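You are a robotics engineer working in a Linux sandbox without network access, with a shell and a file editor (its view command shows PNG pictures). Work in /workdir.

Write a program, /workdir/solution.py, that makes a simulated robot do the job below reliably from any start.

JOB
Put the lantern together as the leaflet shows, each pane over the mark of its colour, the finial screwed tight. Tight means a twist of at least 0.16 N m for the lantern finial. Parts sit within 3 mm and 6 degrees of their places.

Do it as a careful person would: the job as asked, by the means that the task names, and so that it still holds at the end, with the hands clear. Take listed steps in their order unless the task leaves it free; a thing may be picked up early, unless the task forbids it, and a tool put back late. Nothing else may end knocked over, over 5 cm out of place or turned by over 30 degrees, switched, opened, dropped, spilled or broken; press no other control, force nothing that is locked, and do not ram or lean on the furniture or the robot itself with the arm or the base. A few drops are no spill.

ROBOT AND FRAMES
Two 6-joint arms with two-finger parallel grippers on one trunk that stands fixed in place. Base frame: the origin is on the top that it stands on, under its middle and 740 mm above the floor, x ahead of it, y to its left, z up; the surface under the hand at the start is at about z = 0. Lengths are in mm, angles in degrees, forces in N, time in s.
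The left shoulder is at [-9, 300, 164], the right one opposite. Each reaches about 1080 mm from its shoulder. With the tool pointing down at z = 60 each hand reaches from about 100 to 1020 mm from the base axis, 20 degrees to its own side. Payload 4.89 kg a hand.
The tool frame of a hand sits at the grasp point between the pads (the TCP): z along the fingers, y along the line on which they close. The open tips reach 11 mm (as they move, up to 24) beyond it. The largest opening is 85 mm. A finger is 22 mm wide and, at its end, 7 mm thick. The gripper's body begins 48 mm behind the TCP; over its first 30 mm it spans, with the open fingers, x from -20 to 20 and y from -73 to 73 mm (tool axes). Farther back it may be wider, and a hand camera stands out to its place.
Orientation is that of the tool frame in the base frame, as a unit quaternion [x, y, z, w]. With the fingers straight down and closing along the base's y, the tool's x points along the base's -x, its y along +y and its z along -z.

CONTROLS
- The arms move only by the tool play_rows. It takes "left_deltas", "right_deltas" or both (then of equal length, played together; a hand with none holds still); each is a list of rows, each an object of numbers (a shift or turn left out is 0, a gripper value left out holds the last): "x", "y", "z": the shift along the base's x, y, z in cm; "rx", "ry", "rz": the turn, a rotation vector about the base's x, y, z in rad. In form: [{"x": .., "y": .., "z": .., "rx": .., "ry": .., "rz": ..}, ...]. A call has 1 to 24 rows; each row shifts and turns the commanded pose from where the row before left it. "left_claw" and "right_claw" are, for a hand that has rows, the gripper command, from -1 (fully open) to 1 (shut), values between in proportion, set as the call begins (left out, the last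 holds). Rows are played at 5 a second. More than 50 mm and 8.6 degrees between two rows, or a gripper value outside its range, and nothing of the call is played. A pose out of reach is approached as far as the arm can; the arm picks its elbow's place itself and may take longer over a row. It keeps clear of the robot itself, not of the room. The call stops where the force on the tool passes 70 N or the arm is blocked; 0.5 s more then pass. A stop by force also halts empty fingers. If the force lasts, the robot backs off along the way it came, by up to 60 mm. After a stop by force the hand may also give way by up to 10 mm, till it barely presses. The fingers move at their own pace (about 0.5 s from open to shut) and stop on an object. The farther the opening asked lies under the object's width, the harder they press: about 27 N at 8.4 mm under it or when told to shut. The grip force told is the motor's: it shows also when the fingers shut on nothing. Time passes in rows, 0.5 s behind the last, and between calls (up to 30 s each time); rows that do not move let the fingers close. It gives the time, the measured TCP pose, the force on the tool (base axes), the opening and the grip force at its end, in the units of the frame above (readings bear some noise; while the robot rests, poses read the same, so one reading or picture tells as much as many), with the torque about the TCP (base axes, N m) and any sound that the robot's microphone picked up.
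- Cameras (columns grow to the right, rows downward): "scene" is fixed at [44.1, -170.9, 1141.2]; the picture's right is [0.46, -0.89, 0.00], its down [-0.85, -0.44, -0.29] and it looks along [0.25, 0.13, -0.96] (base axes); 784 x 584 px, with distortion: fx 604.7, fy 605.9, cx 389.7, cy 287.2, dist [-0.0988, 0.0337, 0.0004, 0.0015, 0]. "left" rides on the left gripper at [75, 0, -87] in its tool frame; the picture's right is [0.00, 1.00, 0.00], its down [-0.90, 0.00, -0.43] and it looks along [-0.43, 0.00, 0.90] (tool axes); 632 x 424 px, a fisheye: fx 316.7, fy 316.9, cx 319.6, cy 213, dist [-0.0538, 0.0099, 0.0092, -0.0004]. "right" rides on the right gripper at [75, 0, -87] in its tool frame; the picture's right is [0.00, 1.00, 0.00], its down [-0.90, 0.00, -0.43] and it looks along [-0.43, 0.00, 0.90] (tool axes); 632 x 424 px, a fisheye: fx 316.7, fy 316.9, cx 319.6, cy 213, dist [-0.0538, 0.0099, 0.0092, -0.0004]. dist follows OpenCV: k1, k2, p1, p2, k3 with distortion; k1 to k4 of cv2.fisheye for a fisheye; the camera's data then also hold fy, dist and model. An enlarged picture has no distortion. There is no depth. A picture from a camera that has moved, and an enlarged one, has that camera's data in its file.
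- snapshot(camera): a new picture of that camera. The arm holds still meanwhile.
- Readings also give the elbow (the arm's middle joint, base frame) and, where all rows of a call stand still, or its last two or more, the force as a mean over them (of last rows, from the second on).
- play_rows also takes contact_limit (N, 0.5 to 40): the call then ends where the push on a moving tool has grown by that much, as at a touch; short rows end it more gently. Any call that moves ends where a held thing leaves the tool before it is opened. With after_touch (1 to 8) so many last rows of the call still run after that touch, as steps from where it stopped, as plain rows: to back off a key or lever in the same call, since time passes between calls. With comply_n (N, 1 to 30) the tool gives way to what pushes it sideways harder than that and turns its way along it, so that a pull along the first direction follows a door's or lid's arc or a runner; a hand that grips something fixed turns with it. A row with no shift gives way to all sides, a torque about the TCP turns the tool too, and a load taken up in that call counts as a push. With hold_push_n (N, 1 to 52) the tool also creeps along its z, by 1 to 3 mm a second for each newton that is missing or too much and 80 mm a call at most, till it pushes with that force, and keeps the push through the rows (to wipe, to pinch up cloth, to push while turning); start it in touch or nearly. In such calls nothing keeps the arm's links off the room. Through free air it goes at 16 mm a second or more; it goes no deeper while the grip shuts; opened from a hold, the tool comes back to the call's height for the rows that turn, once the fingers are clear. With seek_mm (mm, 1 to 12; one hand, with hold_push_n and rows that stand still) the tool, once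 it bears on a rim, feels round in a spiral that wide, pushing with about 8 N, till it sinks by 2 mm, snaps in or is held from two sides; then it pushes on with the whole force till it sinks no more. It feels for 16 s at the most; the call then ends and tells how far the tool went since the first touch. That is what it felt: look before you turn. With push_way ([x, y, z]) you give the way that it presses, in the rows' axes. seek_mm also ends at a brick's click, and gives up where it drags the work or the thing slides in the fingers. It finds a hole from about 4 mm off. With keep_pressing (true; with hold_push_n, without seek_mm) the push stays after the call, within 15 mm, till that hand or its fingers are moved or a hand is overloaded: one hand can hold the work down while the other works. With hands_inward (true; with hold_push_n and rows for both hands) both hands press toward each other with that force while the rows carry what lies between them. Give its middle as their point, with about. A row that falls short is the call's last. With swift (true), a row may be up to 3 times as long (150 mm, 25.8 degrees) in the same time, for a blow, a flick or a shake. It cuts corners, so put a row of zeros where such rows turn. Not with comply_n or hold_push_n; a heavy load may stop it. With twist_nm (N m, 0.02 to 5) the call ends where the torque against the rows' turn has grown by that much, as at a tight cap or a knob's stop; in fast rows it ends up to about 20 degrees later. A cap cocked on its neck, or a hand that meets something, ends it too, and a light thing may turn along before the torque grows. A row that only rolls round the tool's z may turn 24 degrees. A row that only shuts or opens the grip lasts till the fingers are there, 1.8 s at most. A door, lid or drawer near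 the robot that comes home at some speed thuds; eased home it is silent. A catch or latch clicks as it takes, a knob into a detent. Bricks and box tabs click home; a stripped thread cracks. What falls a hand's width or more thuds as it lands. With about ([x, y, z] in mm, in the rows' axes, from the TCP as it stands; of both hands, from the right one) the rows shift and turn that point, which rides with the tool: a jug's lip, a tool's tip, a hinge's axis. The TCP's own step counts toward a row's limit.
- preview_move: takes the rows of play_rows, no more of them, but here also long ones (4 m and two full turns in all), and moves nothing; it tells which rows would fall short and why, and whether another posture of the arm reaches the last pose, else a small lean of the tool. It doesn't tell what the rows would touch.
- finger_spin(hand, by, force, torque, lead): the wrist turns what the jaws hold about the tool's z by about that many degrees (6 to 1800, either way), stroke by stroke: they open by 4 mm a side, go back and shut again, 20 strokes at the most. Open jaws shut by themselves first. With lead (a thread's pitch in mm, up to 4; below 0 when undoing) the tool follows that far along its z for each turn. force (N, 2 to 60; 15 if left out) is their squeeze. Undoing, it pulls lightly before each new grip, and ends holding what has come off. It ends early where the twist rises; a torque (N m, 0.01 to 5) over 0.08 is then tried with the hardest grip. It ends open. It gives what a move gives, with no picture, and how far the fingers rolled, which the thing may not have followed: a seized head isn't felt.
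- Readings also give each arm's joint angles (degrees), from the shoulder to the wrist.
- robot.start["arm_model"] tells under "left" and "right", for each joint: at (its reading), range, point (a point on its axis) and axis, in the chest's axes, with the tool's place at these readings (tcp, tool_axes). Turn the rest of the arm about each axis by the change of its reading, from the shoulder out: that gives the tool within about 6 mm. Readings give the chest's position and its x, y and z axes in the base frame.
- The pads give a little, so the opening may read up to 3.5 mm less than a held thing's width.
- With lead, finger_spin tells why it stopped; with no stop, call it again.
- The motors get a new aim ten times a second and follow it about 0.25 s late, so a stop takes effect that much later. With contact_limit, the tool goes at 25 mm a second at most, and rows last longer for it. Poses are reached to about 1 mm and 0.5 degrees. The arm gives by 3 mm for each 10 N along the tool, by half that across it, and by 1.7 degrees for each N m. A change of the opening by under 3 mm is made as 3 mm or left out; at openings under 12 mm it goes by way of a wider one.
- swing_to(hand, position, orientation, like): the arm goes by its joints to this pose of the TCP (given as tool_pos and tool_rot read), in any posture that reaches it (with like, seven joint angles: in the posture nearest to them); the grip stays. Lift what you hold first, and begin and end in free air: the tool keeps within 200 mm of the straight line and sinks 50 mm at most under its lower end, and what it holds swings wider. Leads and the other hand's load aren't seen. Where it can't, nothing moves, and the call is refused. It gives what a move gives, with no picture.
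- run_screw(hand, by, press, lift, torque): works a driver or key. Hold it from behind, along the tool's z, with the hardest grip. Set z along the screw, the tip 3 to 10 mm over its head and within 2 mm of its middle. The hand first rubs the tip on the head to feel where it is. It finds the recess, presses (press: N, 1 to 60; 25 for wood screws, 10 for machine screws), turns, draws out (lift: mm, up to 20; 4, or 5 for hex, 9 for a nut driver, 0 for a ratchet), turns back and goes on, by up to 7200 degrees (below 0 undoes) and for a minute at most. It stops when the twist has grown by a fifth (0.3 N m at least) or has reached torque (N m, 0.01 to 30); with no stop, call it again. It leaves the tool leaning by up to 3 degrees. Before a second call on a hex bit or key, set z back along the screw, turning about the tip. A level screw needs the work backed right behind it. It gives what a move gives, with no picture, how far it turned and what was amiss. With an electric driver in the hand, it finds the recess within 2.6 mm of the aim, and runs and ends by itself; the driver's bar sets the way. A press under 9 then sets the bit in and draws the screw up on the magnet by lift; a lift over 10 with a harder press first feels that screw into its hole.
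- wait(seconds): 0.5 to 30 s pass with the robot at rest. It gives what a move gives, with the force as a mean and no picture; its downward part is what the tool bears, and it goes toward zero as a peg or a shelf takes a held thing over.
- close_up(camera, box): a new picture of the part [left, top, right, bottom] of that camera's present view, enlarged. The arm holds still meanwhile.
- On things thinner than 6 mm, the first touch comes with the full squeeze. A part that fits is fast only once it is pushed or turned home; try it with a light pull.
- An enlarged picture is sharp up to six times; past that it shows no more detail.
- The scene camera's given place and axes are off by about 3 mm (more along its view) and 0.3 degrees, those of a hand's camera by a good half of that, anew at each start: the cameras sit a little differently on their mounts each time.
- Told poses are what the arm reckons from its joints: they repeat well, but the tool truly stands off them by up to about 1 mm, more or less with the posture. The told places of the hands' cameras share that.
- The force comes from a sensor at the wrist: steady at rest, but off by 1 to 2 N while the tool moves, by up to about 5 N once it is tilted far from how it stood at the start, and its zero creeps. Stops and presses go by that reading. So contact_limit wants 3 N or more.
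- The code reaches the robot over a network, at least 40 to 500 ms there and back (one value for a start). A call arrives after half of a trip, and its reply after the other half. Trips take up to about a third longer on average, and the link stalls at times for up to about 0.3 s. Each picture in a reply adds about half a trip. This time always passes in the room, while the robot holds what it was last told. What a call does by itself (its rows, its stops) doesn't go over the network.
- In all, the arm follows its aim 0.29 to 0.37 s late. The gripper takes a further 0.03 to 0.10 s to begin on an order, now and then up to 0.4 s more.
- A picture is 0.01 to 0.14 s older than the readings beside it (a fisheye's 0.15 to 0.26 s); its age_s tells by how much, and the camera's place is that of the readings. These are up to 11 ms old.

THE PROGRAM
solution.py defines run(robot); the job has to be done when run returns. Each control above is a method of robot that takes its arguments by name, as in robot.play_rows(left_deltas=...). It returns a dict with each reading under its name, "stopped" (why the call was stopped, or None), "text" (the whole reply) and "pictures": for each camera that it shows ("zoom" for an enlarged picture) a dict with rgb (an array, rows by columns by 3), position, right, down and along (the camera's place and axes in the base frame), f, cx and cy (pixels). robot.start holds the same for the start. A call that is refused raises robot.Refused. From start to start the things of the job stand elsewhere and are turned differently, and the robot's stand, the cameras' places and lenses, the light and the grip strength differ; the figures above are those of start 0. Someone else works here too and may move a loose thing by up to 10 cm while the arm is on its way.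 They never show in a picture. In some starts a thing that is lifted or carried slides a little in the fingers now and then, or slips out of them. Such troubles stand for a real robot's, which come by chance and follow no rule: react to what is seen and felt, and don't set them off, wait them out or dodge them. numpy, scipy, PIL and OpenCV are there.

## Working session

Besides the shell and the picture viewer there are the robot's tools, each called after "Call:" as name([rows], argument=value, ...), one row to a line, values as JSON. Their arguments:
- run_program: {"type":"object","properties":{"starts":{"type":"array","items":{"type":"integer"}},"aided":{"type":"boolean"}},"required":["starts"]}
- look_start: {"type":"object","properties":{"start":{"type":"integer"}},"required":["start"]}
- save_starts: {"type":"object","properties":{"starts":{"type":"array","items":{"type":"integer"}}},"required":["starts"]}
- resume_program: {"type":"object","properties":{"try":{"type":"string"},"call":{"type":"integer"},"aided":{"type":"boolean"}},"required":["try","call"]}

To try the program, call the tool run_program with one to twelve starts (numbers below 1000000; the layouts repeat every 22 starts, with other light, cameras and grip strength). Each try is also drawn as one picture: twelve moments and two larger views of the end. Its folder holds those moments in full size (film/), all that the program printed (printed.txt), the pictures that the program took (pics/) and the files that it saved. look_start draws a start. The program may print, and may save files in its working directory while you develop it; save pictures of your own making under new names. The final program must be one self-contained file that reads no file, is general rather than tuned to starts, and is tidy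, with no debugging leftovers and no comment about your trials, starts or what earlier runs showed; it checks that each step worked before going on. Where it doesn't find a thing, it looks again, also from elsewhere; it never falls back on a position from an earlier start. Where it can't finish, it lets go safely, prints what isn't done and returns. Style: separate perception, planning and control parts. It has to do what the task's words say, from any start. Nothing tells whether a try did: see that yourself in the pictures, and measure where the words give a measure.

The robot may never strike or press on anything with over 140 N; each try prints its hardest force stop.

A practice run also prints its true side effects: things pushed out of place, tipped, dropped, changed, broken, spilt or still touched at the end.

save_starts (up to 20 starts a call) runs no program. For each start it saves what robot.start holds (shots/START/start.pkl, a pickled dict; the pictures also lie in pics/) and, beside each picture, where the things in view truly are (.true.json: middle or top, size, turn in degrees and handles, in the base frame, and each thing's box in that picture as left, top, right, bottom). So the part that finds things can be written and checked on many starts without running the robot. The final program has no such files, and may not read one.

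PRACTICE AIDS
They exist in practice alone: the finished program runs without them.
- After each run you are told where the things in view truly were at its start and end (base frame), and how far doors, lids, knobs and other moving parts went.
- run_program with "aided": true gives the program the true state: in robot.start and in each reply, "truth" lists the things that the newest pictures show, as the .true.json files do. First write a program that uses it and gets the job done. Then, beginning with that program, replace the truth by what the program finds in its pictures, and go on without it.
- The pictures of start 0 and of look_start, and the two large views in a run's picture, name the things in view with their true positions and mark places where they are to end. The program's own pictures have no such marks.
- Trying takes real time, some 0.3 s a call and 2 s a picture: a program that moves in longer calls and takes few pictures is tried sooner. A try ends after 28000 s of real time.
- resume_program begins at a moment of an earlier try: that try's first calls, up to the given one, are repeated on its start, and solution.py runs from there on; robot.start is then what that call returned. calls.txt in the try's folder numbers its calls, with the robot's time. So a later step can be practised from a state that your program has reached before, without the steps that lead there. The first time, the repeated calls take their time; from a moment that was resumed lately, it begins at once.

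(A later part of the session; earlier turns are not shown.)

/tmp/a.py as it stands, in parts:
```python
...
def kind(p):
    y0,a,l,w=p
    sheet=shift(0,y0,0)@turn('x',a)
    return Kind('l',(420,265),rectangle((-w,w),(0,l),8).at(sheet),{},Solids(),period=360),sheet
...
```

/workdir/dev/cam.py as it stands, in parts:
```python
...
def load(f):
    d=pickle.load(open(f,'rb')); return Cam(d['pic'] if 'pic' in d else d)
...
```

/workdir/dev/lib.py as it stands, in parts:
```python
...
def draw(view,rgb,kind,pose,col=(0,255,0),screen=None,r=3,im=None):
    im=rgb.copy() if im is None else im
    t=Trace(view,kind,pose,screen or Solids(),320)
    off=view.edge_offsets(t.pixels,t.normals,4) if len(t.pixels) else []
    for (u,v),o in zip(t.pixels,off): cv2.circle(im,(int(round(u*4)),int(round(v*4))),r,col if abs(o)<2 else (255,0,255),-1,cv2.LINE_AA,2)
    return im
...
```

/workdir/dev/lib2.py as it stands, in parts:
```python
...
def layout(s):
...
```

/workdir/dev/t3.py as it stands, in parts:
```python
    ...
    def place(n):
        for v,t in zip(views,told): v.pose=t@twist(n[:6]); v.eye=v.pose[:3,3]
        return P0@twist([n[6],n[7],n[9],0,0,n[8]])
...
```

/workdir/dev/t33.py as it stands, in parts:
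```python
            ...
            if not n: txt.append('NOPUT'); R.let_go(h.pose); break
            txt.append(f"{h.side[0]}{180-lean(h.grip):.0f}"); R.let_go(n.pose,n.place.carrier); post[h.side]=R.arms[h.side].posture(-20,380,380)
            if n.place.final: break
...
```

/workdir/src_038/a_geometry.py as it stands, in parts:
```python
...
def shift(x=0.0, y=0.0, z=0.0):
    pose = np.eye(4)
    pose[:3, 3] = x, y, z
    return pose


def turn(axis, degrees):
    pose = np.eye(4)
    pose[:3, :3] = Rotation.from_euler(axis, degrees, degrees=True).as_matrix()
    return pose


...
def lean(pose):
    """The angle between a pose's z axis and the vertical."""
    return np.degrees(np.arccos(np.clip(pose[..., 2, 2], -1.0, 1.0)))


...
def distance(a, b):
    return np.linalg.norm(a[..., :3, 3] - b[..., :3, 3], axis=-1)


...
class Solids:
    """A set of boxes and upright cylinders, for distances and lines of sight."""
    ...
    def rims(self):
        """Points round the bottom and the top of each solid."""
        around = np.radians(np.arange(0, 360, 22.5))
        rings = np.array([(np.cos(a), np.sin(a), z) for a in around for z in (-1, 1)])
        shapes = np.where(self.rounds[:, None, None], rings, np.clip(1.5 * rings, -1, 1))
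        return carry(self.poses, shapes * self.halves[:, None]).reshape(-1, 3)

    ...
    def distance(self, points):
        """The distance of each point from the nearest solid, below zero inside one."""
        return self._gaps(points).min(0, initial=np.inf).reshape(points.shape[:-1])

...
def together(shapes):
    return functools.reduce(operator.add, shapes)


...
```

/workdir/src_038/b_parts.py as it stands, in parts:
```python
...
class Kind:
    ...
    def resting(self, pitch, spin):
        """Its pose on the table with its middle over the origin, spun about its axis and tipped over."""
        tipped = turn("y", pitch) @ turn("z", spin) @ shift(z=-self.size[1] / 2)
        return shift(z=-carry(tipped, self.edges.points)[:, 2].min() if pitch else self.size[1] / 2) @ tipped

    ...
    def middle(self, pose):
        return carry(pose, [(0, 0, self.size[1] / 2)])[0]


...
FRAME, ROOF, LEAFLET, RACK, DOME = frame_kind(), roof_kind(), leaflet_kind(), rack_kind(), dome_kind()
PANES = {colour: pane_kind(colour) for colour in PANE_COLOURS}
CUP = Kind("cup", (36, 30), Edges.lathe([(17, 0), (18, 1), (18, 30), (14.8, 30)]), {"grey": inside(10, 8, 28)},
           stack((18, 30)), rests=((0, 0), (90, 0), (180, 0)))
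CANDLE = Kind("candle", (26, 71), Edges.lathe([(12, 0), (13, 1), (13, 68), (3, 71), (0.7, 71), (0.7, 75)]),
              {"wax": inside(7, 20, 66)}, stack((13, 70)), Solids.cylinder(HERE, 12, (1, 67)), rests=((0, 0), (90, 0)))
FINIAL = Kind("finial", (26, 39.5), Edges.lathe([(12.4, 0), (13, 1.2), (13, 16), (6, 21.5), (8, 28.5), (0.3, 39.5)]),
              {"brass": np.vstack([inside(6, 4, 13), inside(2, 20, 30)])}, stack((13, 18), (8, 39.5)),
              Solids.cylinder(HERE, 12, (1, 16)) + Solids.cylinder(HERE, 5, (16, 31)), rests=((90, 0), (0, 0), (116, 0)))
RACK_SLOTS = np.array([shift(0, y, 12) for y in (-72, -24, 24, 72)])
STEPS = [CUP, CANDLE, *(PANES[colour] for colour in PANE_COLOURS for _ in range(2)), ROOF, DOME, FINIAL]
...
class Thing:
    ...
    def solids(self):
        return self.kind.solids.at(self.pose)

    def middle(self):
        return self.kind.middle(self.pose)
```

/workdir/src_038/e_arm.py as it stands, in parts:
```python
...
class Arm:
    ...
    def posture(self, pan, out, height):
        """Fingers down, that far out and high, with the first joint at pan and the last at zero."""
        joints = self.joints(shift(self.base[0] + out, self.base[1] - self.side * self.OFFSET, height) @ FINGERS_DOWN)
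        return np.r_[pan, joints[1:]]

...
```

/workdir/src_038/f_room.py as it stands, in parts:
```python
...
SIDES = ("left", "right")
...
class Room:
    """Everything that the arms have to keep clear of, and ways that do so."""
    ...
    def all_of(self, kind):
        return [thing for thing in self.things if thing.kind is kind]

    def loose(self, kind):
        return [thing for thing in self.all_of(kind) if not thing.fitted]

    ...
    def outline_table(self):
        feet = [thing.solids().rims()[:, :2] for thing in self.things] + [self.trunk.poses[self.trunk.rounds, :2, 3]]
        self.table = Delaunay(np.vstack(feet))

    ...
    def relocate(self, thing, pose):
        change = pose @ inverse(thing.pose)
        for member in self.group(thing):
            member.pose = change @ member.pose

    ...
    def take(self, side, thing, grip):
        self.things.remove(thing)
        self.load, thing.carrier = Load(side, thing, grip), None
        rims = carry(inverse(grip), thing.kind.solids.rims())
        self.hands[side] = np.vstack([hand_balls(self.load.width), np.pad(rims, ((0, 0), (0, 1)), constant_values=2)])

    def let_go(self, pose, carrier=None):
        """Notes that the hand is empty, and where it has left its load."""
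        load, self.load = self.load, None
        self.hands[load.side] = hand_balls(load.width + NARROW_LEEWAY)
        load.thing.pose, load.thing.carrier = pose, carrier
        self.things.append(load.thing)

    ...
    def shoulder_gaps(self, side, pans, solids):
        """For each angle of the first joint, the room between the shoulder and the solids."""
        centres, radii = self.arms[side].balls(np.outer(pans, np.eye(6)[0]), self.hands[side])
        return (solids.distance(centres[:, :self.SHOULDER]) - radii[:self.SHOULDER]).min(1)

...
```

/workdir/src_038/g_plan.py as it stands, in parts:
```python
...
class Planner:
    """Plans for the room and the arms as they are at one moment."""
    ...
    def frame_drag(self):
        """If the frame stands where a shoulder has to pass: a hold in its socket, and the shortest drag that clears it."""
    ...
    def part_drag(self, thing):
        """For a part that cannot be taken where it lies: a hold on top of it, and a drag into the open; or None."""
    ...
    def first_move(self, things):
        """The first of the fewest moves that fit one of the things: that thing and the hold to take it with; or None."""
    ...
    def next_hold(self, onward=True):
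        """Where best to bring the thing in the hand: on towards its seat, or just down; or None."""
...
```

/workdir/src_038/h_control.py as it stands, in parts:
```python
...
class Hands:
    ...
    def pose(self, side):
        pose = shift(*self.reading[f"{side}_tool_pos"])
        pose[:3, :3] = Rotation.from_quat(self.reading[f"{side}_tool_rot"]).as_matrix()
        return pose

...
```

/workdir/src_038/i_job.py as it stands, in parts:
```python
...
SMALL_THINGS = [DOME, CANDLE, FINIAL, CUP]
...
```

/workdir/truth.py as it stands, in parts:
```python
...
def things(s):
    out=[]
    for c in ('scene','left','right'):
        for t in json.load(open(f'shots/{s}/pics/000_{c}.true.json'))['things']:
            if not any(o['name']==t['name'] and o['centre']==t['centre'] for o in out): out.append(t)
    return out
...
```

```bash
cd /workdir; cat > dev/t37.py <<'EOF'
exec(open('/workdir/dev/lib2.py').read())
R0=Room(pickle.load(open('/workdir/shots/0/start.pkl','rb')))
for s in range(22):
    L=layout(s); txt=[]
    for t in L:
        if t.kind in PANES.values(): continue
        m=t.middle()
        if t.kind in SMALL_THINGS:
            o=together([Solids()]+[u.solids() for u in L if u is not t]); g=o.distance(np.array([[m[0],m[1],14]]))[0]-max(t.kind.size[0],26)/2
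            b=R0.trunk.distance(np.array([[m[0],m[1],14]]))[0]-t.kind.size[0]/2
            txt.append(f"{t.kind.name[:3]}({m[0]:.0f},{m[1]:.0f} g{g:.0f}"+(f" b{b:.0f})" if b<70 else ")"))
        else: txt.append(f"{t.kind.name[:2]}({m[0]:.0f},{m[1]:.0f})")
    print(s,' '.join(sorted(txt,key=lambda x:(x[2]!='(',x))))
EOF
python3 dev/t37.py
```

```text
0 fr(326,-89) le(626,-106) ra(243,-314) ra(355,150) ro(186,239) can(245,-566 g143) cup(373,-283 g62) dom(472,-248 g31) fin(391,-431 g89)
1 fr(188,-96) le(549,-13) ra(188,130) ra(199,-366) ro(272,370) can(309,-133 g30) cup(328,-290 g65) dom(38,-544 g121 b25) fin(326,-610 g169)
2 fr(286,-203) le(531,-102) ra(269,-439) ra(345,20) ro(186,151) can(196,-604 g69) cup(364,-516 g46) dom(387,-745 g108) fin(371,-599 g52)
3 fr(404,7) le(648,-33) ra(148,-200) ra(243,133) ro(359,456) can(369,-303 g92) cup(362,-426 g92) dom(323,-125 g46) fin(497,-372 g114)
4 fr(304,-140) le(585,-106) ra(291,84) ra(336,-376) ro(355,335) can(196,-361 g69 b59) cup(187,-581 g47) dom(472,-647 g169) fin(258,-634 g58)
5 fr(287,85) le(607,186) ra(209,300) ra(336,-118) ro(363,527) can(198,-367 g66 b59) cup(519,-87 g31) dom(300,-390 g67) fin(115,-183 g158)
6 fr(313,198) le(607,317) ra(263,2) ra(385,410) ro(305,673) can(166,-269 g138) cup(414,-194 g107) dom(334,-322 g108) fin(493,-6 g112)
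7 fr(243,174) le(530,323) ra(194,383) ra(279,-21) ro(193,654) can(324,-238 g59) cup(489,-9 g99) dom(416,-206 g59) fin(85,-2 g140 b22)
8 fr(280,-78) le(610,26) ra(273,202) ra(275,-275) ro(423,419) can(385,-209 g63) cup(129,-306 g94 b39) dom(479,-443 g147) fin(309,-515 g135)
9 fr(343,-117) le(639,-108) ra(278,-323) ra(327,102) ro(350,364) can(455,-266 g50) cup(368,-331 g38) dom(183,-211 g45) fin(300,-448 g18)
10 fr(218,208) le(578,296) ra(222,-31) ra(275,425) ro(200,649) can(510,-313 g89) cup(499,-39 g60) dom(417,-226 g89) fin(412,8 g68)
11 fr(344,3) le(579,17) ra(161,192) ra(248,-227) ro(301,410) can(415,-198 g54) cup(66,-254 g129) dom(450,-387 g110) fin(343,-281 g50)
12 fr(235,-156) le(509,-173) ra(128,76) ra(294,-372) ro(270,374) can(75,-671 g85) cup(496,-605 g71) dom(412,-527 g72) fin(144,-582 g87)
13 fr(257,118) le(518,67) ra(230,-92) ra(309,360) ro(300,623) can(373,-248 g79) cup(175,-337 g86 b48) dom(256,-236 g27) fin(75,-161 g108)
14 fr(203,-9) le(578,-85) ra(197,190) ra(214,-235) ro(328,397) can(204,-411 g66 b55) cup(337,-337 g98) dom(527,-378 g48) fin(422,-150 g47)
15 fr(350,-89) le(583,-186) ra(148,10) ra(222,-317) ro(252,408) can(380,-342 g50) cup(301,-551 g47) dom(380,-254 g50) fin(350,-487 g50)
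16 fr(223,18) le(641,27) ra(334,-173) ra(387,202) ro(213,363) can(150,-108 g49) cup(117,-257 g122) dom(323,-572 g99) fin(306,-428 g106)
17 fr(356,42) le(574,-59) ra(182,-188) ra(275,283) ro(360,551) can(327,-257 g53) cup(196,-355 g53 b57) dom(355,-461 g73) fin(334,-345 g62)
18 fr(324,-61) le(596,-156) ra(267,-279) ra(381,167) ro(319,423) can(279,-425 g41) cup(416,-220 g65) dom(232,-557 g102) fin(117,-210 g92)
19 fr(336,207) le(613,167) ra(160,-36) ra(373,418) ro(220,687) can(360,22 g78) cup(375,-86 g78) dom(312,-192 g75) fin(267,-297 g76)
20 fr(238,114) le(625,198) ra(250,351) ra(314,-160) ro(311,629) can(185,-287 g54) cup(106,-255 g54) dom(274,-377 g89) fin(450,-117 g95)
21 fr(270,-105) le(559,-208) ra(298,-323) ra(322,154) ro(230,420) can(385,-318 g40) cup(205,-316 g41) dom(323,-616 g112) fin(280,-471 g44)
```

```bash
cd /workdir; cat > dev/lib3.py <<'EOF'
exec(open('/workdir/dev/lib2.py').read())
START=pickle.load(open('/workdir/shots/0/start.pkl','rb'))
def synth(seed):
    g=np.random.default_rng(seed); U=g.uniform; R=Room(START); fy=U(-210,210)
    def put(kind,draw,gap,base_gap):
        for _ in range(300):
            t=Thing(kind,draw()); pts=t.solids().rims()*(1,1,0)+(0,0,14)
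            low=t.solids().rims(); 
            if (R.solids().distance(pts).min()>gap if R.things else True) and R.trunk.distance(pts).min()>base_gap and (not R.things or t.solids().distance(R.solids().rims()).min()>gap):
                R.things.append(t); return t
        raise ValueError
    fr=put(FRAME,lambda:shift(U(185,400),fy)@turn('z',U(0,360)),0,95)
    put(LEAFLET,lambda:shift(U(510,650),fy+U(-110,150))@turn('z',U(-104,-85)),40,0)
    for sg in (-1,1):
        r=put(RACK,lambda:shift(U(130,390),fy+sg*U(185,250))@turn('z',U(-30,30)),25,18)
        cols=('green','blue','red','yellow') if sg<0 else ('red','blue','green','yellow')
        R.things+=[Thing(PANES[c],p,r) for c,p in zip(cols,r.pose@RACK_SLOTS)]
    put(ROOF,lambda:shift(U(185,425),fy+U(330,480))@turn('z',U(0,45)),25,65)
    for k in g.permutation(4):
        kind=[CUP,CANDLE,DOME,FINIAL][k]
        put(kind,lambda:shift(U(40,530),fy-U(60,570))@turn('z',U(0,360))@kind.resting(*kind.rests[0]),22,22)
    R.outline_table(); return R
def plan_all(R):
    post={sd:R.arms[sd].posture(-20,380,380) for sd in SIDES}; out=[]
    for sd in SIDES:   # begin where the shoulder is free
        pans=np.array([0,-20,20,-40,40,60,80.]); gaps=R.shoulder_gaps(sd,pans,R.solids()); post[sd]=R.arms[sd].posture(pans[(gaps>0).argmax()],380,380)
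    if plan:=Planner(R,post).frame_drag():
        out.append(f'drag{plan[1][:2,3].round()}'); fr=R.all_of(FRAME)[0]; R.relocate(fr,plan[1]@fr.pose)
    for kind in STEPS:
        txt=[]
        for _ in range(5):
            mv=Planner(R,post).first_move(R.loose(kind))
            if not mv:
                t=R.loose(kind)[0]; dr=not t.carrier and Planner(R,post).part_drag(t)
                if dr and 'drag' not in txt: R.relocate(t,dr[1]@t.pose); txt.append('drag'); continue
                return out+[f"FAIL {kind.name} at {[t.middle()[:2].round().tolist() for t in R.loose(kind)]} {'>'.join(txt)} pans {[np.array(R.pans(s,post[s][0])).tolist() for s in SIDES]}"]
            thing,h=mv; R.take(h.side,thing,h.grip); post[h.side]=h.postures[-1]
            n=Planner(R,post).next_hold()
            if not n: return out+['FAIL NOPUT '+kind.name]
            txt.append(f"{h.side[0]}{180-lean(h.grip):.0f}"); R.let_go(n.pose,n.place.carrier); post[h.side]=R.arms[h.side].posture(n.postures[-1][0],380,380)
            if n.place.final: break
        if len(txt)>1+(kind is FINIAL): out.append(kind.name[:3]+':'+'>'.join(txt))
    return out
def describe(R): return ' '.join(f"{t.kind.name[:3]}({t.middle()[0]:.0f},{t.middle()[1]:.0f})" for t in R.things if t.kind not in PANES.values())
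EOF
cat > dev/t38.py <<'EOF'
exec(open('/workdir/dev/lib3.py').read())
for s in eval(sys.argv[1]):
    try: R=synth(s)
    except ValueError: continue
    t0=time.time(); d=describe(R); out=plan_all(R)
    print(s,' '.join(out),f'{time.time()-t0:.0f}s', d if 'FAIL' in ' '.join(out) else '',flush=True)
EOF
export OMP_NUM_THREADS=1 OPENBLAS_NUM_THREADS=1; (python3 dev/t38.py "range(0,160,2)" > /tmp/a.txt 2>&1 &  python3 dev/t38.py "range(1,160,2)" > /tmp/b.txt 2>&1; wait); cat /tmp/a.txt /tmp/b.txt | grep -c .; cat /tmp/a.txt /tmp/b.txt | grep "FAIL\|Error" | sort -n
```

```text
Still running in the background as job /tmp/bash_jobs.1000/831f07cf5479 (pid 3354).
```

```bash
cd /workdir; ps aux | grep t38 | grep -v grep | wc -l; cat /tmp/a.txt /tmp/b.txt | grep -c .; cat /tmp/a.txt /tmp/b.txt | grep "FAIL\|Error" | sort -n
```

```text
2
143
85 FAIL cup at [[423.0, -736.0]]  pans [[-158.0, 158.0], [-18.0, 158.0]] 9s fra(286,-191) lea(577,-73) rac(194,-395) rac(193,20) roo(394,239) cup(423,-736) dom(460,-405) can(272,-508) fin(429,-334)
87 cup:r15>r0 FAIL candle at [[101.0, -530.0]]  pans [[12.0, 158.0], [-16.0, 158.0]] 23s fra(353,30) lea(585,50) rac(208,-215) rac(142,220) roo(354,443) dom(61,-132) can(101,-530) cup(434,-418) fin(254,-334)
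90 FAIL cup at [[132.0, -604.0]]  pans [[-158.0, 158.0], [2.0, 158.0]] 12s fra(332,-54) lea(608,59) rac(130,-247) rac(262,175) roo(404,294) dom(484,-323) cup(132,-604) can(60,-558) fin(524,-258)
94 FAIL cup at [[112.0, -633.0]]  pans [[-158.0, 158.0], [-36.0, 158.0]] 14s fra(355,-109) lea(646,-90) rac(220,-328) rac(175,97) roo(310,295) cup(112,-633) can(436,-600) fin(246,-579) dom(118,-272)
103 FAIL cup at [[67.0, -609.0]]  pans [[-158.0, 158.0], [-26.0, 158.0]] 16s fra(233,-79) lea(630,34) rac(205,-307) rac(244,138) roo(290,395) cup(67,-609) dom(120,-175) can(177,-570) fin(522,-231)
113 gre:r30>l0 dom:r40>r0 FAIL finial at [[280.0, -570.0]]  pans [[-158.0, 158.0], [-20.0, 158.0]] 38s fra(217,-180) lea(595,-171) rac(259,-376) rac(314,36) roo(359,273) can(460,-334) fin(280,-570) dom(521,-610) cup(437,-562)
127 FAIL dome at [[311.0, -640.0]]  pans [[-158.0, 158.0], [-28.0, 158.0]] 24s fra(230,-184) lea(637,-211) rac(380,-422) rac(142,61) roo(413,210) can(246,-429) fin(84,-551) cup(119,-732) dom(311,-640)
129 cup:r30>l0 FAIL finial at [[123.0, -313.0]]  pans [[-158.0, 158.0], [-158.0, 158.0]] 39s fra(235,-49) lea(635,43) rac(367,-257) rac(142,178) roo(365,400) can(222,-402) dom(196,-527) cup(66,-603) fin(123,-313)
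```

```bash
cd /workdir; ls; ls runs | tail -15; wc -l src/*.py; cat /tmp/a.txt /tmp/b.txt 2>/dev/null | grep -c . ; pgrep -af python
```

```text
build.sh
dev
mk.sh
mont.py
pics
runs
shots
solution.py
src
src_034
src_036
src_037
src_038
start0
truth.py
038_start303
038_start304
038_start306
039_start308
039_start309
039_start312
039_start315
039_start316
039_start317
039_start318
039_start321
039_start323
039_start325
039_start326
039_start328
   237 src/a_geometry.py
   179 src/b_parts.py
   360 src/c_vision.py
   117 src/d_eyes.py
   109 src/e_arm.py
   189 src/f_room.py
   261 src/g_plan.py
   171 src/h_control.py
   347 src/i_job.py
  1970 total
146
```

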